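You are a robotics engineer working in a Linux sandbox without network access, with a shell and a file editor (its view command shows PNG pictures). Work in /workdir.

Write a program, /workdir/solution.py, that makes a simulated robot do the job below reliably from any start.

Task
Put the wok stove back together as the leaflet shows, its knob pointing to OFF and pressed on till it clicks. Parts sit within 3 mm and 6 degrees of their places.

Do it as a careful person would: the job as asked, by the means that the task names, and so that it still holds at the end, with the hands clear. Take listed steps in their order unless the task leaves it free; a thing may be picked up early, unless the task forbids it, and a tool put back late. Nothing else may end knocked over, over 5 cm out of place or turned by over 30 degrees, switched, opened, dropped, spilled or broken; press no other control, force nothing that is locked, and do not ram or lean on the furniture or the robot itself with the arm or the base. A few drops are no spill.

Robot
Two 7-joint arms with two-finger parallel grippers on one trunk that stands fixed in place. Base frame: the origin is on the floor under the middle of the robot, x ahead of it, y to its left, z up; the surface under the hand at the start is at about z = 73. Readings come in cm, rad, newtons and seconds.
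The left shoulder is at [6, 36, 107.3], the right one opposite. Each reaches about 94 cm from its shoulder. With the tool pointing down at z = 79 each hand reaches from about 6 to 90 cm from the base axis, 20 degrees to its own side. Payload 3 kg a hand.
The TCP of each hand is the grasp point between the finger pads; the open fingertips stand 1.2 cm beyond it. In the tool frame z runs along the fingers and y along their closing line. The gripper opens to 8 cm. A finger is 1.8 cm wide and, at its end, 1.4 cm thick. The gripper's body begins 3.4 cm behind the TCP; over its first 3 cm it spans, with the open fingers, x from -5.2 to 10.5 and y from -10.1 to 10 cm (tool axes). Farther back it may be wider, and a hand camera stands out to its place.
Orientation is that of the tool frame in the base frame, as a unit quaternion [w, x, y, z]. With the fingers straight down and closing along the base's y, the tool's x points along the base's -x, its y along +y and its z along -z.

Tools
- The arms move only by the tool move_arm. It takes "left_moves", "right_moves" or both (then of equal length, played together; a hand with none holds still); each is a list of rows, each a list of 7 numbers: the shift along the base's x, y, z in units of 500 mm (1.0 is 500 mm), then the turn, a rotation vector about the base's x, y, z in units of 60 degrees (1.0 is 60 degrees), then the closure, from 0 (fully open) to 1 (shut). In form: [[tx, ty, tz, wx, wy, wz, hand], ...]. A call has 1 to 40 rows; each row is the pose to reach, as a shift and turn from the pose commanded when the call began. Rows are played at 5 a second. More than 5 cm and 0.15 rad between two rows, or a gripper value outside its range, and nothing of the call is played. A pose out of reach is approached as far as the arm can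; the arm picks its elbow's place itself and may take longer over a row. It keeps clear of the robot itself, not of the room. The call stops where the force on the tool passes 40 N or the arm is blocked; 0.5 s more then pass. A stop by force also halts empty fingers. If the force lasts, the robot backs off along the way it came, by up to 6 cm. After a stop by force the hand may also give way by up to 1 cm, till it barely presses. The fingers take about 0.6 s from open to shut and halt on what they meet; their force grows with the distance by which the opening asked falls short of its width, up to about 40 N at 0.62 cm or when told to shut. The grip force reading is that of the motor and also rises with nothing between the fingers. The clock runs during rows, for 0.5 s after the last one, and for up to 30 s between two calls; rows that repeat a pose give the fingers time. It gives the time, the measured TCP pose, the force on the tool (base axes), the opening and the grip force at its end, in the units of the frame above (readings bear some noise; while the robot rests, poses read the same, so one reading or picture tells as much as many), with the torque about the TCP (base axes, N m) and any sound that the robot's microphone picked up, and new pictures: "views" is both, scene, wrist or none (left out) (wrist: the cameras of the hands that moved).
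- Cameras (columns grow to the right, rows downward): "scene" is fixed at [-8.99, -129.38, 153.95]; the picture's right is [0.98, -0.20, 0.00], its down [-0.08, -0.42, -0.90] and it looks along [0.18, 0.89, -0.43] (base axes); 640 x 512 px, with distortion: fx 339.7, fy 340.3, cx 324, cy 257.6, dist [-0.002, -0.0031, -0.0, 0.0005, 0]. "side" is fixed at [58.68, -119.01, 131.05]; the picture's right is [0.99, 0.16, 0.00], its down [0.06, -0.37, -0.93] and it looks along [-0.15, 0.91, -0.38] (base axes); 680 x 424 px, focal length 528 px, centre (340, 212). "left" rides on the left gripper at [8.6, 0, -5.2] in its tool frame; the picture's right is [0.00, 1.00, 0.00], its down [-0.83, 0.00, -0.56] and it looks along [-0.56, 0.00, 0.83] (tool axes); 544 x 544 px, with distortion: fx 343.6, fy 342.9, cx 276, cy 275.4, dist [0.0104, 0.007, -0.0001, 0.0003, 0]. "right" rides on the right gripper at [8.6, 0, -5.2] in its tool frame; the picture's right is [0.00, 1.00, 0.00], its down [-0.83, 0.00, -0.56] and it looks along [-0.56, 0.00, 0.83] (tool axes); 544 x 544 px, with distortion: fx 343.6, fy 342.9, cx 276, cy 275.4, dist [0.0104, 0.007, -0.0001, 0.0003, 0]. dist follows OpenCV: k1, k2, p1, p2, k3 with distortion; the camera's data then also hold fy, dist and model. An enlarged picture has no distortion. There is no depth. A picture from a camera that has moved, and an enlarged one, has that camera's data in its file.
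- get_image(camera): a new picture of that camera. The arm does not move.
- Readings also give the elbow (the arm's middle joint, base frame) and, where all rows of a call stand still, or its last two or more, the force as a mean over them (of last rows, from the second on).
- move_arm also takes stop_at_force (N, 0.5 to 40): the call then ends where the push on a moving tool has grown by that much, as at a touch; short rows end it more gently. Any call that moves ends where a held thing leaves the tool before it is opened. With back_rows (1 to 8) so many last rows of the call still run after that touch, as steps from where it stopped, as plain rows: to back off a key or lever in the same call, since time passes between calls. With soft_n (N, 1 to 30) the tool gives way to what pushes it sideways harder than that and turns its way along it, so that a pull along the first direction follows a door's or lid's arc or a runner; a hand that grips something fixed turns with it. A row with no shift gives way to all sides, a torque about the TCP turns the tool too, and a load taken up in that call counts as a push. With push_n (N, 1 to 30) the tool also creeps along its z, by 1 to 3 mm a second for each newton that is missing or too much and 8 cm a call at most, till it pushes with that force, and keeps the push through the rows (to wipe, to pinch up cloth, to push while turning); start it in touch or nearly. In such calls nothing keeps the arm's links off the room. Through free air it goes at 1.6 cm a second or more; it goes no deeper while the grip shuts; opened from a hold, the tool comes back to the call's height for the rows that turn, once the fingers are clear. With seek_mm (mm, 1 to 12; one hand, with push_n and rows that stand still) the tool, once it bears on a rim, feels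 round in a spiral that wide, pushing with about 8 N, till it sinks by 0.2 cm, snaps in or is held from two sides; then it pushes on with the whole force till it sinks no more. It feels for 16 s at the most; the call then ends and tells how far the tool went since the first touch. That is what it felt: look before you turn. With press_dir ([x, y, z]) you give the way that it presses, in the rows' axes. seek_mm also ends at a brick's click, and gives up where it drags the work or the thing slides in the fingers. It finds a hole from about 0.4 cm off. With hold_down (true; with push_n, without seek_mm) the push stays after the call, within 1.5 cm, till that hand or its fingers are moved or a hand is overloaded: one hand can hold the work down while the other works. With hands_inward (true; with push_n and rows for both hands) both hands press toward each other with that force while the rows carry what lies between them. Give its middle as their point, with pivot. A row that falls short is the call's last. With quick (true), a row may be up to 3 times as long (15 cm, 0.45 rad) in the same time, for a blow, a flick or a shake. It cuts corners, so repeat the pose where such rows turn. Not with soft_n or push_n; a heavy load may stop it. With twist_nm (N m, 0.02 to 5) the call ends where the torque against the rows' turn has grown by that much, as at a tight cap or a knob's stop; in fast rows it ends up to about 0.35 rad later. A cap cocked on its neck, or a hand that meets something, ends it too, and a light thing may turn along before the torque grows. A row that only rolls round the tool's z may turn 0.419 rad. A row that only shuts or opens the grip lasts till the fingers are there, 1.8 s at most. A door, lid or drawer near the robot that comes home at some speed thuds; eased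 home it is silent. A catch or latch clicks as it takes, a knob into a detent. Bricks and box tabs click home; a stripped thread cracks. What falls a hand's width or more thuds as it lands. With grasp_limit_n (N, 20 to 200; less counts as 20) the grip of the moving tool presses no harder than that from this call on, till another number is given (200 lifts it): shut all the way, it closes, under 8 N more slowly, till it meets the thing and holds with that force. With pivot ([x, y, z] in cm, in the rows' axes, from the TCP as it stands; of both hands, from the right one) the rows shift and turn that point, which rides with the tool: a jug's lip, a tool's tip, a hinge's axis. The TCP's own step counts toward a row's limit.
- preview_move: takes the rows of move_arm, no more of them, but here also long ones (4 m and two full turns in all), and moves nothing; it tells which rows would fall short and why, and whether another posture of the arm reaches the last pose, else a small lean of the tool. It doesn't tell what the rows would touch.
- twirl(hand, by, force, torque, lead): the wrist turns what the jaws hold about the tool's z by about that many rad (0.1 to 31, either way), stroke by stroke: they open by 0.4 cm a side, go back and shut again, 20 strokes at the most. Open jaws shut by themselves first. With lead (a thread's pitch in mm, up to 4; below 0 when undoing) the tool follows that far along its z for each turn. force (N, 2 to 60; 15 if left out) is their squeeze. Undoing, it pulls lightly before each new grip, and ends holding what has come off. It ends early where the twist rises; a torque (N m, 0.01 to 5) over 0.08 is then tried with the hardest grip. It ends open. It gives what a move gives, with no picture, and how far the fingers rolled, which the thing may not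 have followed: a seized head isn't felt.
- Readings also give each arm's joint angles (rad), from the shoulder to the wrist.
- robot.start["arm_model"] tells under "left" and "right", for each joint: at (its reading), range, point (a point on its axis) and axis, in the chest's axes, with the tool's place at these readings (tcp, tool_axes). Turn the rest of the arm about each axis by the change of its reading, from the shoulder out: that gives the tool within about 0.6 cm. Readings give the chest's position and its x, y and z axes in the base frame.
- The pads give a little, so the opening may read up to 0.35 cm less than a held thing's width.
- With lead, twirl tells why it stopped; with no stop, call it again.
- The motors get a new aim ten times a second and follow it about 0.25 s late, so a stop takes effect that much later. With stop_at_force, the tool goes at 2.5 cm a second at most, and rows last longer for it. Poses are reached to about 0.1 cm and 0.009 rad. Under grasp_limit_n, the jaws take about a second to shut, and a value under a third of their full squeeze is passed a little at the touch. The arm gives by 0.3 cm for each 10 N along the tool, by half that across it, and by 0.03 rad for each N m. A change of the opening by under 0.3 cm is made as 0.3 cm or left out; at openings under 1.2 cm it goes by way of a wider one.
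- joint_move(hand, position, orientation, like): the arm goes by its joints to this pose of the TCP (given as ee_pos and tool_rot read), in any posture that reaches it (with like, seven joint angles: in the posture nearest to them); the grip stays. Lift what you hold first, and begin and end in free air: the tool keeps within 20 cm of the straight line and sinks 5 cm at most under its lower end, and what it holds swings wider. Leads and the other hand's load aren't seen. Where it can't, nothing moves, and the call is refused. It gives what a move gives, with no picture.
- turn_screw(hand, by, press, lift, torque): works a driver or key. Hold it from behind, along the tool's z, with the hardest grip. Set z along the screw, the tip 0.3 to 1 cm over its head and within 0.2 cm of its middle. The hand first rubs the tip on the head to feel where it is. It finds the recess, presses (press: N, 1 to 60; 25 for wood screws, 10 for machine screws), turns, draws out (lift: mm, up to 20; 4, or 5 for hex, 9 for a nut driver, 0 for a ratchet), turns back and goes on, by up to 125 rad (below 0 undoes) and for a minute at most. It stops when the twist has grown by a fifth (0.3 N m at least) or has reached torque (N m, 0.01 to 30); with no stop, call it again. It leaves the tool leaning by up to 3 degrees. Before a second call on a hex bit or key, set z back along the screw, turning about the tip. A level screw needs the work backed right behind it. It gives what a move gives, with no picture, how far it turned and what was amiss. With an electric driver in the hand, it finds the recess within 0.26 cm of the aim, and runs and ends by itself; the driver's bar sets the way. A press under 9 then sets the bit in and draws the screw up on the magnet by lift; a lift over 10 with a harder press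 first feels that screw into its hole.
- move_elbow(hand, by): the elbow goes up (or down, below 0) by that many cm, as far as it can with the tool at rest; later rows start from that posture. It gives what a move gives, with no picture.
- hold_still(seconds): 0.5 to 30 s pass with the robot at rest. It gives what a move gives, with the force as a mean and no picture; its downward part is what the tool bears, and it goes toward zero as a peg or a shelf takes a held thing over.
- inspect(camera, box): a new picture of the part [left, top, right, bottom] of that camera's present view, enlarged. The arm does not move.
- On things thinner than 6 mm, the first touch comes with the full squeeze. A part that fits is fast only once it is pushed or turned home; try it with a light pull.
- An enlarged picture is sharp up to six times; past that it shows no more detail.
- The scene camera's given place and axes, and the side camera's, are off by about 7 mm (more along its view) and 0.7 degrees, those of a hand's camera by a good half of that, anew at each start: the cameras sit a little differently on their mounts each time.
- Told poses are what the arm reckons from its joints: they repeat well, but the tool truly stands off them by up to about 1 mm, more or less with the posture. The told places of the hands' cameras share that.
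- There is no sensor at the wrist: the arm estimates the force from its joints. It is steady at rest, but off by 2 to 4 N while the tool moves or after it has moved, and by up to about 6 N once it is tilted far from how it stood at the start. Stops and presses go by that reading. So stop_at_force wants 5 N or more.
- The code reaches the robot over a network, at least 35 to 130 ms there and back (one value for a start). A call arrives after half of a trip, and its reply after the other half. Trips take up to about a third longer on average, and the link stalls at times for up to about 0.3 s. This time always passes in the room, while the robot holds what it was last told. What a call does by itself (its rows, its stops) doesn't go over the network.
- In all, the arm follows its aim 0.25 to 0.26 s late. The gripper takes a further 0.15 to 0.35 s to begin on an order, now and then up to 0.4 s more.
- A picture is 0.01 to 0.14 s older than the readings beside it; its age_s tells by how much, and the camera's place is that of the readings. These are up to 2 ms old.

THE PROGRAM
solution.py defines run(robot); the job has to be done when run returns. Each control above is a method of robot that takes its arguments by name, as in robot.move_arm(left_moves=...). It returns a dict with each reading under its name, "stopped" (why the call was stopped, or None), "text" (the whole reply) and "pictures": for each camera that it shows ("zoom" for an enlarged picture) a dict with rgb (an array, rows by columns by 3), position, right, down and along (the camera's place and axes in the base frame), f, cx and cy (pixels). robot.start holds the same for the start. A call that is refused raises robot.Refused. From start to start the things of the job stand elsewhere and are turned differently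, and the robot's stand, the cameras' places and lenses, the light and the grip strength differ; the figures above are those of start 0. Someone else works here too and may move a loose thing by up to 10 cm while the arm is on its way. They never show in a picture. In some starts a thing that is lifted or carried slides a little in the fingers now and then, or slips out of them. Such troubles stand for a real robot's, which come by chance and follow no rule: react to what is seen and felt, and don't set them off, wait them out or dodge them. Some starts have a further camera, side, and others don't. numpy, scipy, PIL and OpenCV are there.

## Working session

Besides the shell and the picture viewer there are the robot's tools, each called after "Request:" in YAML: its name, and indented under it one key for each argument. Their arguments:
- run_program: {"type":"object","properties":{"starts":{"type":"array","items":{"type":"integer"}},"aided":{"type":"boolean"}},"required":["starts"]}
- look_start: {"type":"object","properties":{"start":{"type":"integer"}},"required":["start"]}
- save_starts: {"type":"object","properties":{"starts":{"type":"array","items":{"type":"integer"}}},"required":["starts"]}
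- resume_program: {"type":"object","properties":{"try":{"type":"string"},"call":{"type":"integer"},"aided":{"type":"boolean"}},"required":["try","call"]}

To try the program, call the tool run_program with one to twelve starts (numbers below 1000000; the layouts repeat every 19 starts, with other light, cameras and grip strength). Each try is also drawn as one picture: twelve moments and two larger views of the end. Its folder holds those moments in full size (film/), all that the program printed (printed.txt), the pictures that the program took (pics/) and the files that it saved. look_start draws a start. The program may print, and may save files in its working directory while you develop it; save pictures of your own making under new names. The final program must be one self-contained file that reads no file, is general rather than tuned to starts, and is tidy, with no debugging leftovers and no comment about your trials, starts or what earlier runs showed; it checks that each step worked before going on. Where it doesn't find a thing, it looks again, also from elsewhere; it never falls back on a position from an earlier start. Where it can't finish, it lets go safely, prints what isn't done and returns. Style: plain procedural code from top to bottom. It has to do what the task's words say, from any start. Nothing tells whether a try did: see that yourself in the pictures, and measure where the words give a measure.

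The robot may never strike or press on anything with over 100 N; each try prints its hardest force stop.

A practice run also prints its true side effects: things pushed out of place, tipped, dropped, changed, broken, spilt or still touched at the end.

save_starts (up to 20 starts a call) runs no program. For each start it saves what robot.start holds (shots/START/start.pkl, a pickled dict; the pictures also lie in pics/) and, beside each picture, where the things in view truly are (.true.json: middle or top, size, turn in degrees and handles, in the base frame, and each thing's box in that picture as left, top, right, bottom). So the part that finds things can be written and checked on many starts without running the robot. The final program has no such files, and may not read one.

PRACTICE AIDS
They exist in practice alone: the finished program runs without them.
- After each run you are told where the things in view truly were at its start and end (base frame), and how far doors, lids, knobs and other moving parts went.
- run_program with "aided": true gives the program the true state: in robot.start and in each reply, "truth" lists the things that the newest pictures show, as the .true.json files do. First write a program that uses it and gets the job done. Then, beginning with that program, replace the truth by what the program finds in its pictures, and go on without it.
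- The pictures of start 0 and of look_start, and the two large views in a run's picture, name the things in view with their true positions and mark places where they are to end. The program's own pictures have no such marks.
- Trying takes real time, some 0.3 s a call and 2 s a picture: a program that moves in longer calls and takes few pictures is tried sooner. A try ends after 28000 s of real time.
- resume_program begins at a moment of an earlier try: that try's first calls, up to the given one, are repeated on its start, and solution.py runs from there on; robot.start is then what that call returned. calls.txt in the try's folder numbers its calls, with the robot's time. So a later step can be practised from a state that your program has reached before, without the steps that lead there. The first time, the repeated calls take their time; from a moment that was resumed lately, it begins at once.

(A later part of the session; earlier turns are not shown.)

```bash
cd /workdir; cat dev/src/a_*.py dev/src/b_*.py
```

```text
"""Puts the wok stove back together in the leaflet's order.

Lengths are in cm and poses are 4 x 4 matrices in the base frame. Each thing has a model of
solids and edges. The edges are fitted to the hand cameras' pictures to tell where the thing
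is; the solids tell what hides it and what a hand would run into.
"""
from functools import lru_cache
from types import SimpleNamespace

import cv2
import numpy as np
from scipy.optimize import least_squares
from scipy.spatial.transform import Rotation

HANDS = ("left", "right")
UP = np.array([0.0, 0.0, 1.0])


# ---------------------------------------------------------------- poses

def shift(x, y, z):
    pose = np.eye(4)
    pose[:3, 3] = x, y, z
    return pose


def spin(vector):
    pose = np.eye(4)
    pose[:3, :3] = cv2.Rodrigues(np.asarray(vector, float))[0]
    return pose


def turn(axis, degrees):
    return spin(np.radians(degrees) * np.eye(3)["xyz".index(axis)])


def spin_at(point, vector):
    return shift(*point) @ spin(vector) @ shift(*-np.asarray(point))


def raised(pose, height):
    return shift(0, 0, height) @ pose


def rotation_of(pose):
    return Rotation.from_matrix(pose[:3, :3]).as_rotvec()


def inverse(pose):
    return np.linalg.inv(pose)


def carry(pose, points):
    return np.asarray(points) @ pose[:3, :3].T + pose[:3, 3]


def unit(vectors):
    return vectors / (np.linalg.norm(vectors, axis=-1, keepdims=True) + 1e-12)


def dot(a, b):
    return (a * b).sum(-1)


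def tilt_of(pose):
    return np.degrees(np.arccos(np.clip(pose[2, 2], -1, 1)))


def heading_of(vector):
    return np.degrees(np.arctan2(vector[1], vector[0]))


def wrap(degrees):
    return (degrees + 180) % 360 - 180


# ---------------------------------------------------------------- models

def outline_normals(corners):
    """Outward normal of each side of an anticlockwise polygon; side k begins at corner k."""
    sides = np.roll(corners, -1, 0) - corners
    return unit(sides[:, ::-1] * [1, -1])


def ring(r0, r1, z0, z1, inner=0.0, outer=0.0, foot=0.0):
    """A ring or disc about z, with chamfers inside and outside its top and round its foot.

    An edge sample holds its point, its direction and the normals of its two faces.
    """
    corners = [(r0, z0), (r1 - foot, z0), (r1, z0 + foot), (r1, z1 - outer),
               (r1 - outer, z1), (r0 + inner, z1), (r0, z1 - inner)]
    corners = np.array(list(dict.fromkeys(corners)), float)
    normals = outline_normals(corners)
    edges = []
    for (r, z), a, b in zip(corners, np.roll(normals, 1, 0), normals):
        if r > 0:
            angle = np.linspace(0, 2 * np.pi, int(20 + 9 * r), endpoint=False)
            out = np.stack([np.cos(angle), np.sin(angle), 0 * angle], 1)
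            edges.append(np.stack([r * out + z * UP, np.cross(UP, out),
                                   a[0] * out + a[1] * UP, b[0] * out + b[1] * UP], 1))
    edges = np.concatenate(edges)
    low, high = z0 + foot, z1 - max(inner, outer)
    rings = [(r0, r1 - foot, z0, high), (r0, r1, low, high), (r0 + inner, r1 - outer, low, z1)]
    return SimpleNamespace(edges=edges, rounding=np.zeros(len(edges)),
                           rings=list(dict.fromkeys(rings)), blocks=[])


def block(corners, half, pose=np.eye(4), spacing=0.25, rounding=0.0, least=2):
    """A convex anticlockwise outline in x and z, reaching `half` to either side in y."""
    corners = np.array(corners, float)
    points = np.insert(corners, 1, 0, axis=1)
    normals = np.insert(outline_normals(corners), 1, 0, axis=1)
    side = np.array([0.0, 1.0, 0.0])
    lines = []
    for k, point in enumerate(points):
        following = points[(k + 1) % len(points)]
        lines.append((point - half * side, point + half * side, normals[k - 1], normals[k]))
        lines += [(point + half * s, following + half * s, normals[k], s) for s in (side, -side)]
    edges = []
    for a, b, first, second in lines:
        count = max(least, int(np.linalg.norm(b - a) / spacing))
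        edges += [(a + (b - a) * (k + 0.5) / count, unit(b - a), first, second) for k in range(count)]
    edges = np.array(edges) @ pose[:3, :3].T
    edges[:, 0] += pose[:3, 3]
    faces = np.vstack([normals, side, -side]) @ pose[:3, :3].T
    offsets = np.append(dot(normals, points), [half, half]) + faces @ pose[:3, 3]
    return SimpleNamespace(edges=edges, rounding=np.full(len(edges), rounding),
                           rings=[], blocks=[(faces, offsets)])


def box(x0, x1, half, z0, z1, **options):
    return block([(x0, z0), (x1, z0), (x1, z1), (x0, z1)], half, **options)


def depth_outside(shape, points):
    """About how far each point lies outside the shape (below 0: inside)."""
    radius, z = np.hypot(points[:, 0], points[:, 1]), points[:, 2]
    gaps = [np.maximum.reduce([r0 - radius if r0 else z0 - z, radius - r1, z0 - z, z - z1])
            for r0, r1, z0, z1 in shape.rings]
    gaps += [(points @ faces.T - offsets).max(1) for faces, offsets in shape.blocks]
    return np.min(gaps, 0)


def join(*pieces):
    """One shape of several, without the edges that lie buried in another piece."""
    edges, rounding = [], []
    for piece in pieces:
        beside = [piece.edges[:, 0] + 0.04 * piece.edges[:, k] - 0.04 * piece.edges[:, 5 - k] for k in (2, 3)]
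        free = np.ones(len(piece.edges), bool)
        for other in pieces:
            if other is not piece:
                free &= (depth_outside(other, beside[0]) > 0) & (depth_outside(other, beside[1]) > 0)
        edges.append(piece.edges[free])
        rounding.append(piece.rounding[free])
    return SimpleNamespace(edges=np.concatenate(edges), rounding=np.concatenate(rounding),
                           rings=[r for piece in pieces for r in piece.rings],
                           blocks=[b for piece in pieces for b in piece.blocks])


def height_of(shape):
    return shape.edges[:, 0, 2].max()


def overturned(shape):
    return shift(0, 0, height_of(shape)) @ turn("x", 180)


def socket_at(pose):
    """Four walls round a slot for a support's foot."""
    options = dict(rounding=0.04, spacing=0.14)
    ends = [box(x - 0.2, x + 0.2, 0.95, 0, 1.8, pose=pose, **options) for x in (-1.15, 1.15)]
    sides = [box(-0.95, 0.95, 0.2, 0, 1.8, pose=pose @ shift(0, y, 0), **options) for y in (-0.75, 0.75)]
    return join(*ends, *sides)


def spindle_at(pose):
    """A pin's edges, with a square core as its solid."""
    pin = ring(0, 0.3, 0, 1.4, outer=0.1)
    return SimpleNamespace(edges=carry_edges(pose, pin.edges), rounding=pin.rounding, rings=[],
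                           blocks=box(-0.135, 0.135, 0.135, 0, 1.37, pose=pose).blocks)


def carry_edges(pose, edges):
    edges = edges @ pose[:3, :3].T
    edges[:, 0] += pose[:3, 3]
    return edges


@lru_cache(maxsize=None)
def fingers(opening):
    pieces = []
    for degrees in (90, -90):
        pose = turn("z", degrees) @ shift(opening / 2, 0, 0)
        pieces += [box(0, 1.45, 0.9, -0.7, 1.2, pose=pose, spacing=0.3),
                   block([(1.5, -2.3), (2.7, -2.3), (1.45, -0.55), (0.7, -0.7)], 1.0, pose, spacing=0.4),
                   box(1.0, 2.7, 1.05, -3.5, -2.3, pose=pose, spacing=0.5)]
    return join(*pieces)


# The stove's origin is on its top plate under the burner's middle; its knob is towards -x.
SOCKETS = [turn("z", degrees) @ shift(10.2, 0, 0) for degrees in (-45, 45, -135, 135)]
SPINDLE = shift(-13.0, 0, 0)
COLLAR = ring(2.04, 3.0, 0, 1.6, inner=0.17, outer=0.07)
FITTINGS = join(COLLAR, spindle_at(SPINDLE), *[socket_at(pose) for pose in SOCKETS])
CASING = box(-15.7, 12.1, 12.9, -6.0, -0.02, spacing=0.7, rounding=0.2)
STOVE = join(FITTINGS, CASING)
STOVE_HEIGHT = 7.0
BOARD_HEIGHT = 1.2
BOARD = box(-17, 17, 40, -BOARD_HEIGHT, 0, spacing=0.8, rounding=0.3)
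TABLE = box(-100, 100, 100, -5, 0, spacing=200)
HOLDER = box(-1.45, 1.45, 1.05, 0, 1.8, spacing=0.5)

# The hand without its fingers, in the tool frame: body, box at its back, camera, wrist.
PALM = join(block([(-3.1, -11), (3.1, -11), (2.1, -3.4), (-2.1, -3.4)], 10.2, spacing=0.7),
            box(-5.2, -3.0, 1.75, -8.2, -4.4, spacing=0.7),
            block([(7.5, -6.3), (9.1, -8.3), (11.1, -6.9), (9.7, -4.8)], 1.6, spacing=0.5),
            ring(0, 4.5, -25, -11))

# Room to keep out of, beyond the board's far edge, where the leaflet leans.
BEHIND_BOARD = block([(17, -BOARD_HEIGHT), (47, -BOARD_HEIGHT), (47, 40)], 70, spacing=200)


def hold(width, tips, at=(0, 0), turns=(0,), cost=0.0, from_below=False):
    """Fingers closing on `width` round a point of the part's plan, their tips at one of some heights (best first)."""
    return SimpleNamespace(**locals())


def part(name, shape, seats, entry, holds, slack=0.8, keyed=False, tight=0, glides=0.0, standing=None):
    """A part's origin is under its middle, or under a support's foot.

    seats: where it belongs on the stove; entry: how far above a seat it meets what guides it
    slack: how far the fingers open to let go; keyed: it matters which way it points
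    tight: the force that presses it home; glides: how far it slides down its guide once let go
    standing: what shows of it while it stands in a slot
    """
    return SimpleNamespace(**locals())


def by_wall(width, tips, radius, **options):
    return [hold(width, tips, (0, side), **options) for side in (-radius, radius)]


PAN = part("drip pan", join(ring(3.1, 7.7, 0, 0.35, inner=0.12), ring(7.7, 8.2, 0, 1.7, outer=0.05, foot=0.35)),
           [shift(0, 0, 0)], 1.6, by_wall(0.56, (0.6, 0.85), 7.92) + by_wall(5.2, (1.3, 0.8), 5.6, from_below=True))
BASE = part("burner base", join(ring(0, 1.95, 0, 1.5, foot=0.2), ring(0, 5.2, 1.5, 2.3, outer=0.05),
                                ring(0, 3.53, 2.3, 2.88, outer=0.15), ring(0, 1.1, 2.88, 4.7, outer=0.15)),
            [shift(0, 0, 0.1)], 1.5, [hold(2.2, (3.1, 3.4)), hold(3.9, (1.3, 1.0), from_below=True)])
FLAME_RING = part("flame ring", ring(3.6, 5.2, 0, 1.4, inner=0.09, outer=0.06),
                  [shift(0, 0, 2.4)], 0.6, by_wall(1.7, (0.72,), 4.34) + by_wall(1.7, (1.1, 0.7), 4.34, from_below=True),
                  slack=0.6)
RING_CAP = part("ring cap", join(ring(3.1, 3.5, 0, 0.7, foot=0.06), ring(3.1, 5.4, 0.7, 1.4, outer=0.06)),
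                [shift(0, 0, 3.1)], 0.7, by_wall(2.42, (0.25, 0.7), 4.19) + by_wall(2.42, (1.2,), 4.19, from_below=True),
                slack=0.34)
CROWN = part("burner crown", ring(1.15, 2.05, 0, 2.6, inner=0.125, outer=0.06, foot=0.06),
             [shift(0, 0, 2.98)], 0.72, [hold(4.1, (0.58, 1.68)), hold(4.1, (2.1, 1.3), from_below=True)], glides=1.1)
CENTRE_CAP = part("centre cap", join(ring(0, 1.08, 0, 0.7, foot=0.15), ring(0, 2.35, 0.7, 1.6, outer=0.2)),
                  [shift(0, 0, 4.88)], 0.7, [hold(4.7, (0.25, 0.75)), hold(4.7, (1.4, 1.15), from_below=True)], tight=26)
CAST = dict(half=0.5, rounding=0.06, least=12)
POST_AND_ARM = (block([(-0.9, 1.87), (1.6, 1.87), (1.6, 9.0), (0.65, 9.2), (-0.9, 8.6)], **CAST),
                block([(-4.0, 6.7), (-0.9, 6.3), (-0.9, 8.6), (-4.0, 7.4)], **CAST))
SUPPORT = part("wok support", join(box(-0.9, 0.9, z0=0, z1=1.87, **CAST), *POST_AND_ARM), SOCKETS, 1.8,
               [hold(1.0, (5.8, 6.5, 7.2), turns=(0, 180)), hold(1.0, (6.0, 6.5, 7.0), (-2, 0), (0, 180), 3),
                hold(5.6, (5.7,), (-1.2, 0), (90, -90), 6)],
               slack=1.0, keyed=True, standing=join(*POST_AND_ARM))
# The knob's white pointer lies along its x; OFF is printed on the spindle's +y side.
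KNOB = part("gas knob", join(ring(0.33, 1.9, 0, 1.4), ring(0, 1.9, 1.4, 2.4, outer=0.2)),
            [SPINDLE @ shift(0, 0, 0.1) @ turn("z", 90)], 1.3,
            [hold(3.8, (0.35, 0.7, 1.2), turns=range(0, 360, 10)),
             hold(3.8, (2.0, 1.3), turns=range(0, 360, 30), from_below=True)],
            keyed=True, tight=33)
LEAFLET_ORDER = (PAN, BASE, FLAME_RING, RING_CAP, CROWN, CENTRE_CAP, SUPPORT, KNOB)


# ---------------------------------------------------------------- pictures

def thing(shape, pose, margin=0.0):
    return SimpleNamespace(shape=shape, pose=pose, margin=margin)


def told_camera(picture):
    pose = shift(*picture["position"])
    axes = np.transpose([picture["right"], picture["down"], picture["along"]])
    pose[:3, :3] = Rotation.from_matrix(axes).as_matrix()
    return pose


def make_view(picture, camera, in_front):
    """A picture made ready for finding edges; `in_front` lists what may hide them."""
    image = cv2.GaussianBlur(np.sqrt(picture["rgb"].astype(np.float32) / 255 + 0.01), (0, 0), 0.9)
    dx, dy = (cv2.Sobel(image, cv2.CV_32F, *order, scale=1 / 8) for order in ((1, 0), (0, 1)))
    xx, yy, xy = dot(dx, dx), dot(dy, dy), dot(dx, dy)
    grain = max(float(np.sqrt(np.percentile(xx + yy, 35))), 0.0012)
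    xx, yy, xy = (cv2.GaussianBlur(a, (0, 0), 1.3) for a in (xx, yy, xy))
    slant = np.dstack([xx - yy, 2 * xy]) / (xx + yy + (2.5 * grain + 0.008) ** 2)[..., None]
    return SimpleNamespace(rgb=picture["rgb"], image=image, slant=slant, grain=grain, camera=camera,
                           to_camera=inverse(camera), f=picture["f"], in_front=in_front,
                           centre=np.array([picture["cx"], picture["cy"]]) - 0.5)


def project(view, points):
    local = carry(view.to_camera, points)
    return view.centre + view.f * local[..., :2] / np.maximum(local[..., 2:], 1e-3)


def in_picture(view, pixels, border=4):
    return ((pixels > border) & (pixels < np.array(view.image.shape[1::-1]) - border)).all(-1)


def sample(image, pixels):
    pixels = pixels.astype(np.float32)
    return cv2.remap(image, pixels[..., 0], pixels[..., 1], cv2.INTER_LINEAR)


def hidden_by(other, points, eye):
    """Which lines of sight from the points to the eye pass through the other thing."""
    to_local = inverse(other.pose)
    start = carry(to_local, points)
    ray = carry(to_local, eye) - start + 1e-9
    grow = other.margin - 0.02
    hidden = np.zeros(len(points), bool)
    closest = -dot(start[:, :2], ray[:, :2]) / dot(ray[:, :2], ray[:, :2])
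    for r0, r1, z0, z1 in other.shape.rings:
        ends = np.sort((np.array([[z0 - grow], [z1 + grow]]) - start[:, 2]) / ray[:, 2], 0).clip(0, 1)
        along = np.vstack([ends, closest.clip(*ends)])
        radius = np.hypot(start[:, 0] + along * ray[:, 0], start[:, 1] + along * ray[:, 1])
        hidden |= (ends[1] > ends[0]) & (radius[2] < r1 + grow) & (radius.max(0) > r0 - grow)
    for faces, offsets in other.shape.blocks:
        rate = ray @ faces.T
        along = (offsets + grow - start @ faces.T) / rate
        hidden |= np.where(rate < 0, along, 0).max(1) < np.where(rate > 0, along, 1).min(1)
    return hidden


def visible_edges(view, shape, pose, others):
    """Points and directions of the edges in sight, and the directions across them."""
    edges = carry_edges(pose, shape.edges)
    eye = view.camera[:3, 3]
    facing = dot(edges[:, 2:], unit(eye - edges[:, :1])) > 0.03
    end_on = abs(dot(edges[:, 1], unit(eye - edges[:, 0]))) > 0.95
    keep = np.flatnonzero(facing.any(1) & ~end_on & in_picture(view, project(view, edges[:, 0])))
    for other in [thing(shape, pose), *view.in_front, *others]:
        keep = keep[~hidden_by(other, edges[keep, 0], eye)]
    points, along, first, second = edges[keep].transpose(1, 0, 2)
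    across = unit(np.cross(along, eye - points))
    corner = (first + second) / (1 + dot(first, second))[:, None]
    outline = across * np.sign(dot(across, corner))[:, None]
    surface = np.where(facing[keep].all(1)[:, None], unit(corner), outline)
    return points + shape.rounding[keep, None] * (surface - corner), along, across


def edge_offsets(view, points, along, across, reach):
    """How far across each model edge the picture's edge lies, and how clear it is (0 to 1)."""
    pixel = carry(view.to_camera, points)[:, 2] / view.f
    at = project(view, points)
    step = project(view, points + pixel[:, None] * across) - at
    slide = unit(project(view, points + pixel[:, None] * along) - at)
    width = np.maximum(reach / pixel, 1.0)[:, None]
    steps = np.arange(-int(2.2 * width.max()) - 3, int(2.2 * width.max()) + 4)
    line = at[:, None] + steps[:, None] * step[:, None]
    profile = sum(sample(view.image, line + a * slide[:, None]) for a in (-2, 0, 2)) / 3
    slope = np.linalg.norm(profile[:, 2:] - profile[:, :-2], axis=2) / 2
    before, here, after, steps = slope[:, :-2], slope[:, 1:-1], slope[:, 2:], steps[2:-2]
    peak = (here >= before) & (here > after) & in_picture(view, line[:, 2:-2], 3)
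    strength = np.maximum(here - 1.3 * view.grain, 0) * peak
    best = (np.sqrt(strength) * np.exp(-0.5 * (steps / width) ** 2)).argmax(1)
    before, here, after, strength = (a[np.arange(len(best)), best] for a in (before, here, after, strength))
    fraction = 0.5 * (before - after) / np.minimum(before - 2 * here + after, -1e-6)
    return (steps[best] + fraction.clip(-1, 1)) * pixel, np.minimum(strength / (2 * view.grain + 0.006), 1), pixel


COARSE = (0.3, 0.2, 0.14, 0.1, 0.07, 0.05, 0.03)
FINE = (0.1, 0.07, 0.05, 0.03, 0.02)
FREE = (0, 0, 0, 0, 0, 0)
LEVEL = (0, 0, 300, 3e4, 3e4, 0)
CLAMPED = (0, 0, 0, 3e3, 3e3, 3e3)


def fit(views, shape, pose, others=(), reaches=COARSE, stiff=FREE):
    """Moves a model on to the pictures' edges. Gives its pose and the share of edges that match.

    `stiff` weighs against shifts along, then turns about, the base's x, y and z.
    """
    first = pose
    for k, reach in enumerate(reaches):
        if k % 2 == 0:
            local = [[a @ pose[:3, :3] for a in (points - pose[:3, 3], along)]
                     for points, along, _ in (visible_edges(view, shape, pose, others) for view in views)]
        found = []
        for view, (points, along) in zip(views, local):
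            if len(points):
                points, along = carry(pose, points), along @ pose[:3, :3].T
                across = unit(np.cross(along, view.camera[:3, 3] - points))
                found.append((points, across, *edge_offsets(view, points, along, across, reach)))
        if sum(len(f[0]) for f in found) < 25:
            return pose, 0.0
        points, across, offsets, clear, pixel = (np.concatenate(a) for a in zip(*found))
        middle = points.mean(0)
        slopes = np.hstack([across, np.cross(points - middle, across)])
        so_far = pose @ inverse(first)
        moved = np.append(middle - carry(inverse(so_far), middle), rotation_of(so_far))
        damping = np.array([0.05, 0.05, 0.05, 0.4, 0.4, 0.4])
        change = np.zeros(6)
        for spread in (1.5, 0.8, 0.5, 0.5):
            weight = clear / (1 + ((offsets - slopes @ change) / (spread * np.maximum(reach, pixel))) ** 2) ** 2
            weighted = slopes.T * weight
            change = np.linalg.solve(weighted @ slopes + np.diag(damping + stiff), weighted @ offsets - stiff * moved)
        pose = shift(*change[:3]) @ spin_at(middle, change[3:]) @ pose
    misfit = (offsets - slopes @ change) / np.hypot(0.015, 0.7 * pixel)
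    return pose, float(np.mean(clear * np.exp(-0.5 * misfit ** 2)))


def sweep(view, shape, pose, half, others=(), samples=90):
    """Slides a model over a level square. Gives the pose where it matches best, and how well."""
    points, along, _ = visible_edges(view, shape, pose, others)
    if len(points) < 30:
        return pose, 0.0
    chosen = np.linspace(0, len(points) - 1, min(samples, len(points))).astype(int)
    points, along = points[chosen], along[chosen]
    line = unit(project(view, points + 0.01 * along) - project(view, points))
    slant = np.stack([line[:, 1] ** 2 - line[:, 0] ** 2, -2 * line[:, 0] * line[:, 1]], 1).astype(np.float32)
    count = int(np.ceil(half * view.f / np.linalg.norm(pose[:3, 3] - view.camera[:3, 3]) / 2.5))
    steps = np.linspace(-half, half, 2 * min(count, 20) + 1)
    grid = np.stack(np.meshgrid(steps, steps, 0), -1).reshape(-1, 3)
    x, y, z = (np.float32(a)[:, None] + np.float32(b) for a, b in
               zip(view.to_camera[:3, :3] @ grid.T, carry(view.to_camera, points).T))
    found = cv2.remap(view.slant, x / z * view.f + np.float32(view.centre[0]),
                      y / z * view.f + np.float32(view.centre[1]), cv2.INTER_LINEAR)
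    match = found.reshape(len(grid), -1) @ slant.ravel() / len(points)
    return shift(*grid[match.argmax()]) @ pose, float(match.max())
```

```bash
cd /workdir; cat dev/src/c_*.py dev/src/d_*.py
```

```text
def ranked(results):
    return sorted(results, key=lambda result: -result[1])


def best_of(results):
    return ranked(results)[0]


def apart(results, distance):
    """The results, best first, without those that lie near a better one."""
    kept = []
    for pose, score in ranked(results):
        if all(np.linalg.norm((pose - other)[:2, 3]) > distance for other, _ in kept):
            kept.append((pose, score))
    return kept


def polish(views, shape, pose, others=(), spread=0.15, lean=3.0, tries=8, stiff=FREE):
    """Fits from several nearby first guesses, as chamfers put look-alike edges side by side."""
    chance = np.random.default_rng(0)
    best = fit(views, shape, pose, others, FINE, stiff)
    middle = carry(pose, shape.edges[:, 0].mean(0))
    sight = unit(middle - views[-1].camera[:3, 3])
    free = np.array(stiff) == 0
    for k in range(tries):
        nudge = (0.4 * chance.normal(0, spread, 3) + 2 * chance.normal(0, spread) * sight) * free[:3]
        twist = np.radians(chance.normal(0, lean, 3)) * free[3:]
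        twist -= (twist @ pose[:3, 2]) * pose[:3, 2]
        guess = shift(*nudge) @ spin_at(middle, twist) @ (best[0] if k > tries / 2 else pose)
        best = best_of([best, fit(views, shape, guess, others, FINE if k % 2 else COARSE, stiff)])
    return best_of([best, fit(views, shape, best[0], others, FINE[2:], stiff)])


def leanings(shape):
    """The ways in which a round part may lean, as turns about its middle."""
    radius, height = shape.edges[:, 0, 0].max(), height_of(shape)
    angles = (7, 14) if radius > 7 else (9, 18) if radius > 4 else (13, 26, 38)
    turns = [np.eye(4)]
    for k, degrees in enumerate(angles):
        for angle in np.linspace(0, 2 * np.pi, 12 if k else 8, endpoint=False):
            turns.append(spin_at(UP * height / 2, np.radians(degrees) * np.array([np.cos(angle), np.sin(angle), 0])))
    return turns


def attitudes(shape):
    """A round part turned every way, with its middle over the origin and its lowest point at that level."""
    count = int(25 + 45 * shape.edges[:, 0, 0].max())
    for k in range(count):
        pose = turn("z", 137.5 * k) @ turn("y", np.degrees(np.arccos(1 - 2 * k / (count - 1))))
        points = carry(pose, shape.edges[:, 0])
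        yield shift(*-points[:, :2].mean(0), -points[:, 2].min()) @ pose


def share_in_sight(view, shape, pose, others):
    """1 for a thing in plain sight, less where much of it is hidden or outside the picture."""
    return min(len(visible_edges(view, shape, pose, others)[0]) / (0.35 * len(shape.edges)), 1.0)


def without_edges_of(view, known):
    """The view with the edges of known things rubbed out, so that a search passes them by."""
    slant = view.slant.copy()
    for one in known:
        for pixel in project(view, visible_edges(view, one.shape, one.pose, known)[0]):
            cv2.circle(slant, (round(pixel[0]), round(pixel[1])), 3, (0, 0), -1)
    return SimpleNamespace(**{**vars(view), "slant": slant})


def scan(view, shape, levels, heading=0.0, others=()):
    """Where in the picture an upright model matches, best first; `levels` gives a place's height."""
    found = []
    for x in np.arange(28.0, 96, 8):
        for y in np.arange(-64.0, 65, 8):
            pose = shift(x, y, levels(x, y)) @ turn("z", heading)
            if in_picture(view, project(view, pose[:3, 3]), -10):
                pose, match = sweep(view, shape, pose, 4.1, others, 60)
                found.append((pose, match * share_in_sight(view, shape, pose, others)))
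    return apart(found, 2.5)


def settle(view, shape, pose, others, half=1.6):
    """The best fit of a round part near an upright first guess, however it leans."""
    swept = [sweep(view, shape, pose @ leaning, half, others) for leaning in leanings(shape)]
    return best_of([fit([view], shape, guess, others) for guess, _ in ranked(swept[1:])[:3] + swept[:1]])


def find_stove(view, level):
    found = []
    for collar, _ in scan(view, COLLAR, lambda x, y: level)[:4]:
        swept = [sweep(view, STOVE, collar @ turn("z", degrees), 0.6, samples=250) for degrees in range(0, 360, 3)]
        for guess, _ in ranked(swept)[:4]:
            found.append(fit([view], STOVE, guess, reaches=(0.5, 0.4) + COARSE, stiff=(0, 0, 0, 300, 300, 0)))
    return best_of(found + [(None, 0.0)])


def with_pointer(view, pose):
    """The knob's pose turned to its pointer, or None if no such pair of straight edges shows on its top."""
    headings, radii, sides = np.arange(0, 360, 1.5), np.arange(0.4, 1.62, 0.05), np.arange(-17, 18) * 0.02
    stripe = np.stack(np.meshgrid(radii, sides, 2.44), -1).reshape(-1, 3)
    pixels = np.array([project(view, carry(pose @ turn("z", heading), stripe)) for heading in headings])
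    light = sample(view.image, pixels).reshape(len(headings), len(sides), len(radii), 3)
    steps, sides = np.linalg.norm(light[:, 4:] - light[:, :-4], axis=3) + 1e-6, sides[2:-2]
    straight = np.percentile(steps, 30, axis=2)
    strength = np.sqrt(straight[:, 3:10].max(1) * straight[:, -10:-3].max(1))
    best = strength.argmax()
    if strength[best] < 2.2 * strength[abs(wrap(headings - headings[best])) > 40].max():
        return None
    middle = sum(np.average(sides[half, None] + 0 * radii, 0, steps[best, half] ** 4) / 2
                 for half in (sides < -0.07, sides > 0.07))
    slope = (np.polyfit(radii, middle, 1)[0] + np.mean(middle / radii)) / 2
    return pose @ turn("z", headings[best] + np.degrees(slope))


def is_dark(view, shape, pose):
    """Whether the picture is clearly darker within a model's outline than it is on the whole."""
    inside = project(view, carry(pose, shape.edges[:, 0] - 0.3 * shape.edges[:, 2:].sum(1)))
    return np.median(sample(view.image, inside[None])) < 0.87 * np.median(view.image)


def measure(view, kind, guess, others, either_way_up=False):
    """A loose or seated part's pose near a guess, or None if it isn't there."""
    in_holder = kind is SUPPORT
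    shape, stiff = (kind.standing, LEVEL) if in_holder else (kind.shape, FREE)
    pose, score = polish([view], shape, guess, others, stiff=stiff)
    if score < 0.72:
        guess = sweep(view, shape, guess, 1.6, others)[0] if in_holder else settle(view, shape, guess, others)[0]
        pose, score = best_of([(pose, score + 0.02), polish([view], shape, guess, others, stiff=stiff)])
    if either_way_up and not in_holder:
        ways = [(pose, score), polish([view], shape, pose @ overturned(shape), others)]
        pose, score = best_of((pose, score + 0.03 * pose[2, 2]) for pose, score in ways)
    if score < 0.5 or in_holder and not is_dark(view, shape, pose):
        return None
    return with_pointer(view, pose) if kind is KNOB and tilt_of(pose) < 45 else pose


def measure_held(view, kind, guess, tool):
    """A held part's pose, or None. It may have slid down between the pads, or been turned there."""
    expected = max(len(visible_edges(view, kind.shape, guess, ())[0]), 1)

    def tried(first, *options):
        pose, score = fit([view], kind.shape, first, (), *options)
        in_sight = min(len(visible_edges(view, kind.shape, pose, ())[0]) / expected, 1)
        return pose, score * in_sight - 0.008 * tilt_of(inverse(guess) @ pose)

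    best = guess, 0.0
    for degrees in (0, -5, 5, -10, 10):
        turned = spin_at(tool[:3, 3], np.radians(degrees) * tool[:3, 1]) @ guess
        fits = [tried(shift(*side * tool[:3, 1] - slid * UP) @ turned, COARSE, CLAMPED)
                for slid in np.arange(-0.3, 2, 0.3) for side in (-0.12, 0.12)]
        best = best_of([best] + [tried(pose, FINE) for pose, _ in ranked(fits)[:4]])
        if best[1] > 0.68:
            break
    if best[1] < 0.45:
        return None
    pointed = with_pointer(view, best[0]) if kind is KNOB else None
    return best[0] if pointed is None else pointed


# ---------------------------------------------------------------- arms

DOWN = turn("y", 180)
OPEN = 8.0


class Stuck(Exception):
    """The job can't go on."""


class Dropped(Exception):
    """The held part has left the fingers."""


def tool_pose(reading, hand):
    pose = shift(*reading[hand + "_ee_pos"])
    pose[:3, :3] = Rotation.from_quat(np.roll(reading[hand + "_tool_rot"], -1)).as_matrix()
    return pose


def make_arm(robot, hand):
    """`aim` and `asked` are the commanded pose and opening, `tool` and `opening` the measured ones."""
    start = robot.start
    tool, picture = tool_pose(start, hand), start["pictures"][hand]
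    shoulder = np.add(start["chest position"], np.dot(start["arm_model"][hand]["point"][1], start["chest axes"]))
    return SimpleNamespace(robot=robot, hand=hand, side=np.sign(shoulder[1]), shoulder=shoulder,
                           aim=tool, tool=tool, asked=OPEN, opening=start[hand + "_opening"], load=None,
                           force=np.zeros(3), snapped=False,
                           lens=picture, mount=inverse(tool) @ told_camera(picture), mount_error=np.eye(4))


def play(arm, poses, **options):
    """Moves the tool through the poses. Tells whether it got to the last one."""
    for first in range(0, len(poses), 20):
        batch = poses[first:first + 20]
        rows = [[*(pose - arm.aim)[:3, 3] / 50, *rotation_of(pose @ inverse(arm.aim)) / np.radians(60),
                 1 - arm.asked / OPEN] for pose in batch]
        reply = arm.robot.move_arm(**{arm.hand + "_moves": np.array(rows).tolist()}, **options)
        arm.tool, arm.opening = tool_pose(reply, arm.hand), reply[arm.hand + "_opening"]
        arm.force = np.array(reply[arm.hand + "_force"])
        arm.snapped |= any(sound in str(reply.get("heard")) for sound in ("snap", "click"))
        fell_short = "out of reach" in reply["text"]
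        arm.aim = arm.tool if reply["stopped"] or fell_short or "push_n" in options else batch[-1]
        if arm.load and arm.opening < arm.load.width - 0.45:
            item, arm.load = arm.load.item, None
            item.pose, item.last_seen, item.astray = None, arm.tool, True
            raise Dropped
        miss = inverse(batch[-1]) @ arm.aim
        if reply["stopped"] or fell_short and np.linalg.norm([*miss[:3, 3], *10 * rotation_of(miss)]) > 1:
            return False
    return True


def grip(arm, opening):
    arm.asked = min(opening, OPEN)
    for _ in range(3):
        if play(arm, [arm.aim] * 3):
            break


def spare_reach(arm, pose):
    """How much farther the wrist could be from the shoulder."""
    flange = pose[:3, 3] - 20.7 * pose[:3, 2] - arm.shoulder
    along = flange @ pose[:3, 2]
    return 71.9 - np.hypot(along, np.linalg.norm(flange - along * pose[:3, 2]) - 8.8)


def within_reach(arm, pose, spare=2.5):
    """The pose, drawn in towards the shoulder if it is too far out."""
    inward = unit((arm.shoulder - pose[:3, 3]) * [1, 1, 0])
    for _ in range(3):
        pose = shift(*inward * max(spare - spare_reach(arm, pose), 0)) @ pose
    return pose


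def easiest_yaw(arm, pose):
    return heading_of(pose[:3, 3] - arm.shoulder) - 45 * arm.side


def yaw_of(arm, pose):
    """The hand's turn about the vertical, counted the way round that its wrist can go."""
    *_, z, w = Rotation.from_matrix((pose @ DOWN)[:3, :3]).as_quat()
    easiest = easiest_yaw(arm, pose)
    return easiest + wrap(2 * heading_of((w, z)) - easiest)


def twist_of(arm, pose):
    """How far the wrist's last joint is from the middle of its range, with the elbow up."""
    flange = pose[:3, 3] - 20.7 * pose[:3, 2] - arm.shoulder
    outward, span = unit(flange), np.clip(71.9 - spare_reach(arm, pose), 20, 71.8)
    rise = np.arccos((32.6 ** 2 + span ** 2 - 39.3 ** 2) / (2 * 32.6 * span))
    elbow = 32.6 * (np.cos(rise) * outward + np.sin(rise) * unit(UP - outward[2] * outward))
    by_yaw = yaw_of(arm, pose) - easiest_yaw(arm, pose)
    return by_yaw + wrap(heading_of((elbow - flange) @ pose[:3, :3]) + 45 * arm.side - by_yaw)


def line(arm, start, goal, pace=3.5):
    """Evenly spaced poses from one pose to another."""
    ends = []
    for pose in (start, goal):
        yaw = yaw_of(arm, pose)
        ends.append([*pose[:3, 3], yaw, *rotation_of(turn("z", -yaw) @ pose @ DOWN)])
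    change = np.subtract(ends[1], ends[0])
    angle = np.radians(abs(change[3])) + np.linalg.norm(change[4:])
    count = int(max(np.linalg.norm(change[:3]) / pace, angle / 0.13)) + 1
    return [shift(*a[:3]) @ turn("z", a[3]) @ spin(a[4:]) @ DOWN for a in np.linspace(*ends, count + 1)[1:]]


def glide(arm, goal, pace=3.5, **options):
    return play(arm, line(arm, arm.aim, goal, pace) + [goal], **options)


def gap_between(first, second):
    """About how far apart two things are."""
    gaps = []
    for one, other in ((first, second), (second, first)):
        points = carry(inverse(other.pose) @ one.pose, one.shape.edges[::3, 0])
        gaps.append(depth_outside(other.shape, points).min())
    return min(gaps) - first.margin - second.margin


def clearance(moving, standing):
    return min((gap_between(a, b) for a in moving for b in standing), default=np.inf)


def hand_at(pose, opening, load=None):
    things = [thing(PALM, pose, 0.25), thing(fingers(round(opening, 1)), pose)]
    return things + ([thing(load.item.kind.shape, pose @ load.pose)] if load else [])


def held_by(arm):
    return [thing(arm.load.item.kind.shape, arm.tool @ arm.load.pose, 0.15)] if arm.load else []


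def travel(arm, goal, standing):
    """Goes up, across and down to the goal, no higher than it takes to clear what stands about."""
    start = arm.aim
    spare = min(spare_reach(arm, start), spare_reach(arm, goal), 2.5)
    for height in min(start[2, 3], goal[2, 3]) + np.arange(0, 30, 2):
        ends = [raised(pose, max(height - pose[2, 3], 0)) for pose in (start, goal)]
        across = [within_reach(arm, pose, spare) for pose in ends[:1] + line(arm, *ends)]
        if all(clearance(hand_at(pose, arm.opening, arm.load), standing) > (2 if arm.load else 1.2) for pose in across):
            break
    corners = [start] + across + [goal]
    path = [pose for a, b in zip(corners, corners[1:]) for pose in line(arm, a, b, 4.5)]
    return play(arm, path + [goal])


def rest_pose(arm):
    return shift(40, 42 * arm.side, 108) @ DOWN


def unwind(arm):
    """Takes the hand up and back to its rest by the joints, into the posture that the arm began in."""
    glide(arm, raised(arm.aim, max(100 - arm.aim[2, 3], 0)))
    try:
        reply = arm.robot.joint_move(hand=arm.hand, position=rest_pose(arm)[:3, 3].tolist(), orientation=[0, 0, 1, 0],
                                     like=list(arm.robot.start[arm.hand + "_joint angles"]))
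    except arm.robot.Refused:
        return
    arm.aim = arm.tool = tool_pose(reply, arm.hand)


def viewpoint(arm, point, distance, yaw, lean):
    """Where the tool has to be for its camera to face a point."""
    pose = turn("z", yaw) @ turn("y", -lean) @ DOWN
    return within_reach(arm, shift(*(point - carry(pose @ arm.mount, UP * distance))) @ pose)


def look(arm, target=None):
    """The hand camera's view, enlarged to a thing and its margin if one is given."""
    size = np.array(arm.lens["rgb"].shape[1::-1])
    middle, half = size / 2, size.min() / 2
    if target:
        camera = arm.tool @ arm.mount @ arm.mount_error
        points = carry(inverse(camera) @ target.pose, target.shape.edges[:, 0])
        scale = arm.lens["f"] / np.maximum(points[:, 2:], 2)
        pixels = [arm.lens["cx"], arm.lens["cy"]] + scale * points[:, :2]
        low = (pixels - scale * target.margin).min(0).clip(0, size)
        high = (pixels + scale * target.margin).max(0).clip(0, size)
        half = np.clip((high - low).max() / 2, half / 6, half)
        middle = np.clip((low + high) / 2, half, size - half)
    area = [int(value) for value in (*middle - half, *middle + half)]
    picture = arm.robot.inspect(camera=arm.hand, box=area)["pictures"]["zoom"]
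    own_fingers = thing(fingers(round(arm.opening, 1)), arm.tool, 0.15)
    return make_view(picture, told_camera(picture) @ arm.mount_error, [own_fingers])
```

```bash
cd /workdir; cat dev/src/e_*.py dev/src/f_*.py
```

```text
# ---------------------------------------------------------------- finding things

TABLE_GUESS = 73.0

# Points of the worktop to face, each with the hand's yaw and lean.
STATIONS = [(66, -22, 0, -15), (66, 22, 0, -15), (64, -1, 0, -15), (48, -38, 0, -25), (48, 38, 0, -25),
            (42, 1, 0, -30), (80, -12, 170, -35), (80, 12, -170, -35), (72, -45, 60, -15), (72, 45, -60, -15)]

# Views of the stove for checking a camera: yaw, lean and how far to aim beside its middle.
CHECK_VIEWS = [(0, -25, 0), (0, 25, 6), (65, 0, -7), (-65, 0, 7), (-160, -30, -6), (-110, -15, 0), (-35, 10, -6), (35, -10, 6)]


def pose_of(job, item):
    return job.stove @ item.seat if item.seated else item.pose


def scenery(job, without=None):
    """All that is known to stand about."""
    if job.stove is None:
        return []
    things = [thing(TABLE, raised(job.board, -BOARD_HEIGHT)), thing(BOARD, job.board), thing(STOVE, job.stove)]
    things += [thing(HOLDER, pose) for pose in job.holders] + job.giving_hand
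    return things + [thing(item.kind.shape, pose_of(job, item)) for item in job.items
                     if pose_of(job, item) is not None and item is not without]


def screens(job, without=None):
    """The things that may hide a part."""
    return scenery(job, without)[2:]


def level_at(job, x, y):
    on_board = depth_outside(BOARD, carry(inverse(job.board), [[x, y, job.board[2, 3] - 0.5]]))[0] < 0
    return job.board[2, 3] - (0 if on_board else BOARD_HEIGHT)


def go(job, arm, goal):
    """Takes a hand to a pose, once the other hand is out of its way. Tells whether it got there."""
    standing = scenery(job) + ([] if job.board is None else [thing(BEHIND_BOARD, job.board)])
    for other in job.arms:
        if other is not arm and not other.load and np.linalg.norm((other.aim - rest_pose(other))[:3, 3]) > 1:
            if not travel(other, rest_pose(other), standing):
                unwind(other)
    if travel(arm, goal, standing):
        return True
    unwind(arm)
    return travel(arm, goal, standing)


def view_from(job, station):
    x, y, yaw, lean = station
    arm = next(arm for arm in job.arms if arm.side * y >= 0)
    if arm.asked < OPEN:
        grip(arm, OPEN)
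    go(job, arm, viewpoint(arm, np.array([x, y, TABLE_GUESS]), 48, yaw, lean))
    return arm, look(arm)


def board_under(stove):
    return shift(*stove[:3, 3]) @ turn("z", heading_of(stove[:3, 0])) @ shift(-1.8, 0, -STOVE_HEIGHT)


def locate_stove(job):
    for station in STATIONS:
        _, view = view_from(job, station)
        pose, score = find_stove(view, TABLE_GUESS + BOARD_HEIGHT + STOVE_HEIGHT)
        if score > 0.5:
            job.stove, job.board = pose, board_under(pose)
            return
    raise Stuck("the stove was not found")


def refit_stove(view, pose, others, half, stiff=FREE):
    swept = [sweep(view, STOVE, pose @ turn("z", degrees), half, others, 250) for degrees in (-2, 0, 2)]
    guess = best_of(swept)[0]
    return best_of([fit([view], STOVE, first, others, (0.4,) + COARSE, stiff) for first in (pose, guess)])


def solve_mount(sightings, stove):
    """The error of a camera's told pose, and the stove's pose, that agree with all its sightings."""
    marks = FITTINGS.edges[::25, 0]

    def unpack(values):
        return shift(*values[:3]) @ spin(values[3:6]), stove @ shift(*values[6:9]) @ spin(values[9:])

    def misfit(values):
        error, pose = unpack(values)
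        terms = [0.6 * values[:3], 40 * values[3:6], 300 * pose[2, :2]]
        for told, seen in sightings:
            expected, found = carry(inverse(told @ error) @ pose, marks), carry(seen, marks)
            terms.append((expected[:, :2] * found[:, 2:] / expected[:, 2:] - found[:, :2]).ravel())
        return np.concatenate(terms)

    return unpack(least_squares(misfit, np.zeros(12)).x)


def feel_plate(job, arm):
    """Pictures tell heights least well, so the shut fingertips touch the stove's plate lightly."""
    spot = job.stove @ shift(-8, 0, 1.2) @ DOWN
    grip(arm, 0)
    go(job, arm, raised(spot, 1.5))
    for _ in range(12):
        if not glide(arm, raised(arm.aim, -0.25), 0.1) or (arm.tool - arm.aim)[2, 3] > 0.2:
            break
    rise = (arm.tool - spot)[2, 3]
    glide(arm, raised(spot, 5))
    arm.mount_error = inverse(arm.mount) @ shift(0, 0, -rise) @ arm.mount @ arm.mount_error
    job.stove = raised(job.stove, rise)


def calibrate(job, arm):
    """Looks at the stove from several sides to learn how the camera really sits on the hand."""
    sightings = []
    facing = heading_of(job.stove[:3, 3] - arm.shoulder)
    for yaw, lean, aside in CHECK_VIEWS:
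        yaw = facing + yaw * arm.side
        go(job, arm, viewpoint(arm, job.stove[:3, 3] + carry(turn("z", yaw), [0, aside, 0]), 31, yaw, lean))
        view = look(arm, thing(FITTINGS, job.stove, 3))
        pose, score = refit_stove(view, job.stove, [], 1.5 if sightings else 3.0)
        if score > 0.5:
            sightings.append((view.camera @ inverse(arm.mount_error), view.to_camera @ pose))
            arm.mount_error, job.stove = solve_mount(sightings, job.stove)
        if len(sightings) == 5:
            feel_plate(job, arm)
            job.board = board_under(job.stove)
            return
    raise Stuck(f"the {arm.hand} hand's camera could not be checked against the stove")


def refit_board(job, view):
    guess = sweep(view, BOARD, job.board, 4, screens(job), 200)[0]
    pose, score = fit([view], BOARD, guess, screens(job), (0.5, 0.4, 0.3, 0.2, 0.15), LEVEL)
    if score > 0.5:
        job.board = pose


def sight(job, arm, item, guess, resting=True):
    """Takes an enlarged picture round a guess. Gives the part's pose if it is seen to rest there."""
    view, others = look(arm, thing(item.kind.shape, guess, 2.0)), screens(job, item) + held_by(arm)
    pose = measure(view, item.kind, guess, others, item.astray)
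    if pose is None or tilt_of(pose) > 42 and not item.astray or share_in_sight(view, item.kind.shape, pose, others) < 0.4:
        return None
    standing = [one for one in scenery(job, item) if one.shape is not HOLDER]
    return pose if not resting or abs(clearance([thing(item.kind.shape, pose)], standing)) < 0.5 else None


def seen_again(job, arm, item, resting=True):
    """Measures a part anew, or forgets it if it has left its place."""
    pose = sight(job, arm, item, item.pose, resting)
    if pose is None:
        forget(item)
    item.pose = pose
    return pose is not None


def confirm(job, arm, item, guess):
    """As `sight`; but the leaflet's drawings look like the parts, so near it the hand looks from two places."""
    pose = sight(job, arm, item, guess)
    if pose is None or carry(inverse(job.board), pose[:3, 3])[0] < 16:
        return pose
    glide(arm, shift(-3, -8 * arm.side, 0) @ arm.aim)
    again = sight(job, arm, item, pose)
    return None if item.kind is SUPPORT or again is None or np.linalg.norm((again - pose)[:3, 3]) > 0.5 else pose


def hunt(job, arm, view, item):
    """Looks more closely at the likeliest places for a part in a wide view."""
    shape, others = item.kind.standing or item.kind.shape, screens(job)
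    unexplained = without_edges_of(view, scenery(job)[1:])
    matches = scan(unexplained, shape, lambda x, y: level_at(job, x, y), heading_of(job.board[:3, 0]), others)
    free = [pose for pose, match in matches if match > 0.35 and clearance([thing(shape, pose)], others) > -0.8]
    for guess in free[:4]:
        item.pose = confirm(job, arm, item, guess)
        if item.pose is not None:
            if item.kind is SUPPORT:
                job.holders.append(item.pose)
            return


def rummage(job, item, station):
    """Seeks a round part that may lie any way up, on the stove or beside it, round a station's point."""
    arm, view = view_from(job, station)
    shape, standing = item.kind.shape, scenery(job)
    unexplained, matches = without_edges_of(view, standing[1:]), []
    for x, y in np.mgrid[-12:13:8, -12:13:8].reshape(2, -1).T + station[:2]:
        beyond_stove = depth_outside(CASING, carry(inverse(job.stove), [[x, y, job.stove[2, 3] - 3]]))[0]
        levels = [level_at(job, x, y)] * int(beyond_stove > -4) + [job.stove[2, 3] + rise for rise in (0.5, 3.5)] * int(beyond_stove < 4)
        matches += [sweep(unexplained, shape, shift(x, y, z) @ pose, 4.1, samples=60)
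                    for z in levels for pose in attitudes(shape)]
    fits = [fit([view], shape, guess, screens(job), (0.5, 0.4) + COARSE) for guess, _ in ranked(matches)[:60]]
    fits = [(pose, score + sweep(unexplained, shape, pose, 0.1)[1]) for pose, score in fits
            if score > 0.35 and abs(clearance([thing(shape, pose)], standing)) < 1.8]
    for guess, _ in apart(fits, 1.0)[:4]:
        item.pose = confirm(job, arm, item, guess)
        if item.pose is not None:
            return


def survey(job, station):
    """Forgets the loose parts that have left their places in this view, and seeks the missing ones."""
    arm, view = view_from(job, station)
    refit_board(job, view)
    for item in job.items:
        shape, others = item.kind.standing or item.kind.shape, screens(job, item)
        if not item.seated and item.pose is not None and share_in_sight(view, shape, item.pose, others) == 1:
            if sweep(view, shape, item.pose, 0.5, others)[1] < 0.3:
                forget(item)
    missed = set()
    for item in job.items:
        if not item.seated and item.pose is None and item.kind.name not in missed:
            hunt(job, arm, view, item)
            if item.pose is None:
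                missed.add(item.kind.name)


def forget(item):
    item.last_seen, item.pose = item.pose, None


def locate(job, item):
    """Looks from one station after another, nearest to the part's last place first."""
    x, y = item.last_seen[:2, 3]
    stations = sorted(STATIONS, key=lambda station: np.hypot(station[0] - x, station[1] - y))
    side = 1 if y > 0 else -1
    if item.astray and item.kind is not SUPPORT:
        for station in (x, y, -170 * side, -30), (x, y, -20 * side, -15):
            if item.pose is None:
                rummage(job, item, station)
    for station in stations:
        if item.pose is None:
            survey(job, station)
    for station in stations:
        if item.pose is None and item.kind is not SUPPORT:
            item.astray = True
            rummage(job, item, station)
    if item.pose is None:
        raise Stuck(f"the {item.kind.name} was not found")


# ---------------------------------------------------------------- planning

APPROACH_SLACK = 1.3


def spun(place):
    return [place @ turn("z", degrees) for degrees in range(0, 360, 15)]


def alike(kind, place):
    """The poses of a part that do as well as this one."""
    return [place] if kind.keyed else spun(place)


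def grasps(kind):
    """Each way to hold a part: its cost, the tool's pose on the part and the width held; best first."""
    ways = []
    for way in kind.holds:
        for lean in range(-50, 51, 10):
            reach_down = 1.2 * np.cos(np.radians(lean)) + 0.9 * abs(np.sin(np.radians(lean)))
            for rank, tips in enumerate(way.tips):
                cost = way.cost + rank + max(lean / 7, -lean / 10) * (2 if way.at[1] else 1)
                spot = shift(*way.at, tips) @ turn("y", 180 * way.from_below) @ shift(0, 0, reach_down)
                poses = [spot @ turn("z", degrees) @ turn("y", -lean) @ DOWN for degrees in way.turns]
                ways += [SimpleNamespace(cost=cost, pose=pose, width=way.width) for pose in poses]
    return sorted(ways, key=lambda way: way.cost)


def strain(arm, pose, before):
    """What a pose costs the arm in reach, in the wrist's twist and in turning from the pose before."""
    reach = min(spare_reach(arm, pose), spare_reach(arm, raised(pose, 5)))
    yaw, sideways = yaw_of(arm, pose), max(tilt_of(pose @ DOWN) - 50, 0)
    if reach < 0.4 or sideways > 50 or abs(yaw - easiest_yaw(arm, pose)) > 160:
        return np.inf
    twist = abs(twist_of(arm, pose)) + 2.1 * sideways
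    if twist > 150:
        return np.inf
    across = max(-arm.side * pose[1, 3] - 12, 0)
    turning = abs(yaw - yaw_of(arm, before))
    return max(3 - reach, 0) ** 2 + max(twist - 115, 0) / 20 + turning / 150 + across / 4 + sideways / 10


def crowding(job, item, pose, opening, least):
    """What a pose costs by taking the hand near other things; nearer than `least` won't do."""
    hand = hand_at(pose, opening) + hand_at(raised(pose, 2.5), opening)[1:]
    standing = scenery(job, item)
    if clearance(hand, standing) < least:
        return np.inf
    beside = clearance([thing(one.shape, raised(one.pose, 0.6), one.margin) for one in hand], standing)
    behind = clearance(hand, [thing(BEHIND_BOARD, job.board)])
    return 5 * max(0.8 - beside, 0) + 3 * max(1.5 - behind, 0)


def best_pose(job, arm, item, places, grasp, opening, before, limit=np.inf, least=0.12):
    """The cheapest pose of the tool for a grasp on a part at any one of the places, with its cost."""
    poses = [place @ grasp for place in places]
    best = np.inf, None
    for cost, pose in sorted(((strain(arm, pose, before), pose) for pose in poses), key=lambda way: way[0]):
        if cost >= min(best[0], limit):
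            break
        cost += crowding(job, item, pose, opening, least)
        if cost < best[0] - 0.05:
            best = cost, pose
    return best


def plan_move(job, item, stops):
    """The best hand and grasp to take a part to some stops, each a choice of places; or None."""
    kind, best, limit = item.kind, None, 40.0
    for way in grasps(kind):
        if way.cost >= limit or gap_between(thing(PALM, way.pose), thing(kind.shape, np.eye(4))) < 0.4:
            continue
        for arm in (arm for arm in job.arms if not arm.load):
            cost, pick = best_pose(job, arm, item, alike(kind, item.pose), way.pose, way.width + APPROACH_SLACK,
                                   arm.aim, limit - way.cost)
            cost += way.cost
            for places in stops:
                if cost < limit:
                    cost += best_pose(job, arm, item, places, way.pose, way.width + kind.slack, pick, limit - cost)[0]
            if cost < limit:
                best, limit = SimpleNamespace(arm=arm, grasp=inverse(item.pose) @ pick, width=way.width, cost=cost), cost
    return best


def pose_for(job, arm, places, before):
    """The tool's pose that brings the held part to one of the places, or None."""
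    load = arm.load
    opening = load.width + load.item.kind.slack
    return best_pose(job, arm, load.item, places, inverse(load.pose), opening, before, least=-0.15)[1]


def free_places(job, item):
    """Places on the board with room for a part; roomy ones near where it was come first."""
    places = [job.board @ shift(x, y, 0) for x in (-8, -2, 4) for y in range(-31, 32, 4)]
    rooms = [(place, clearance([thing(item.kind.shape, place)], screens(job, item))) for place in places]
    return [place for place, _ in ranked((place, min(room, 10) - 0.1 * np.linalg.norm((place - item.last_seen)[:2, 3]))
                                         for place, room in rooms if room > 2)]
```

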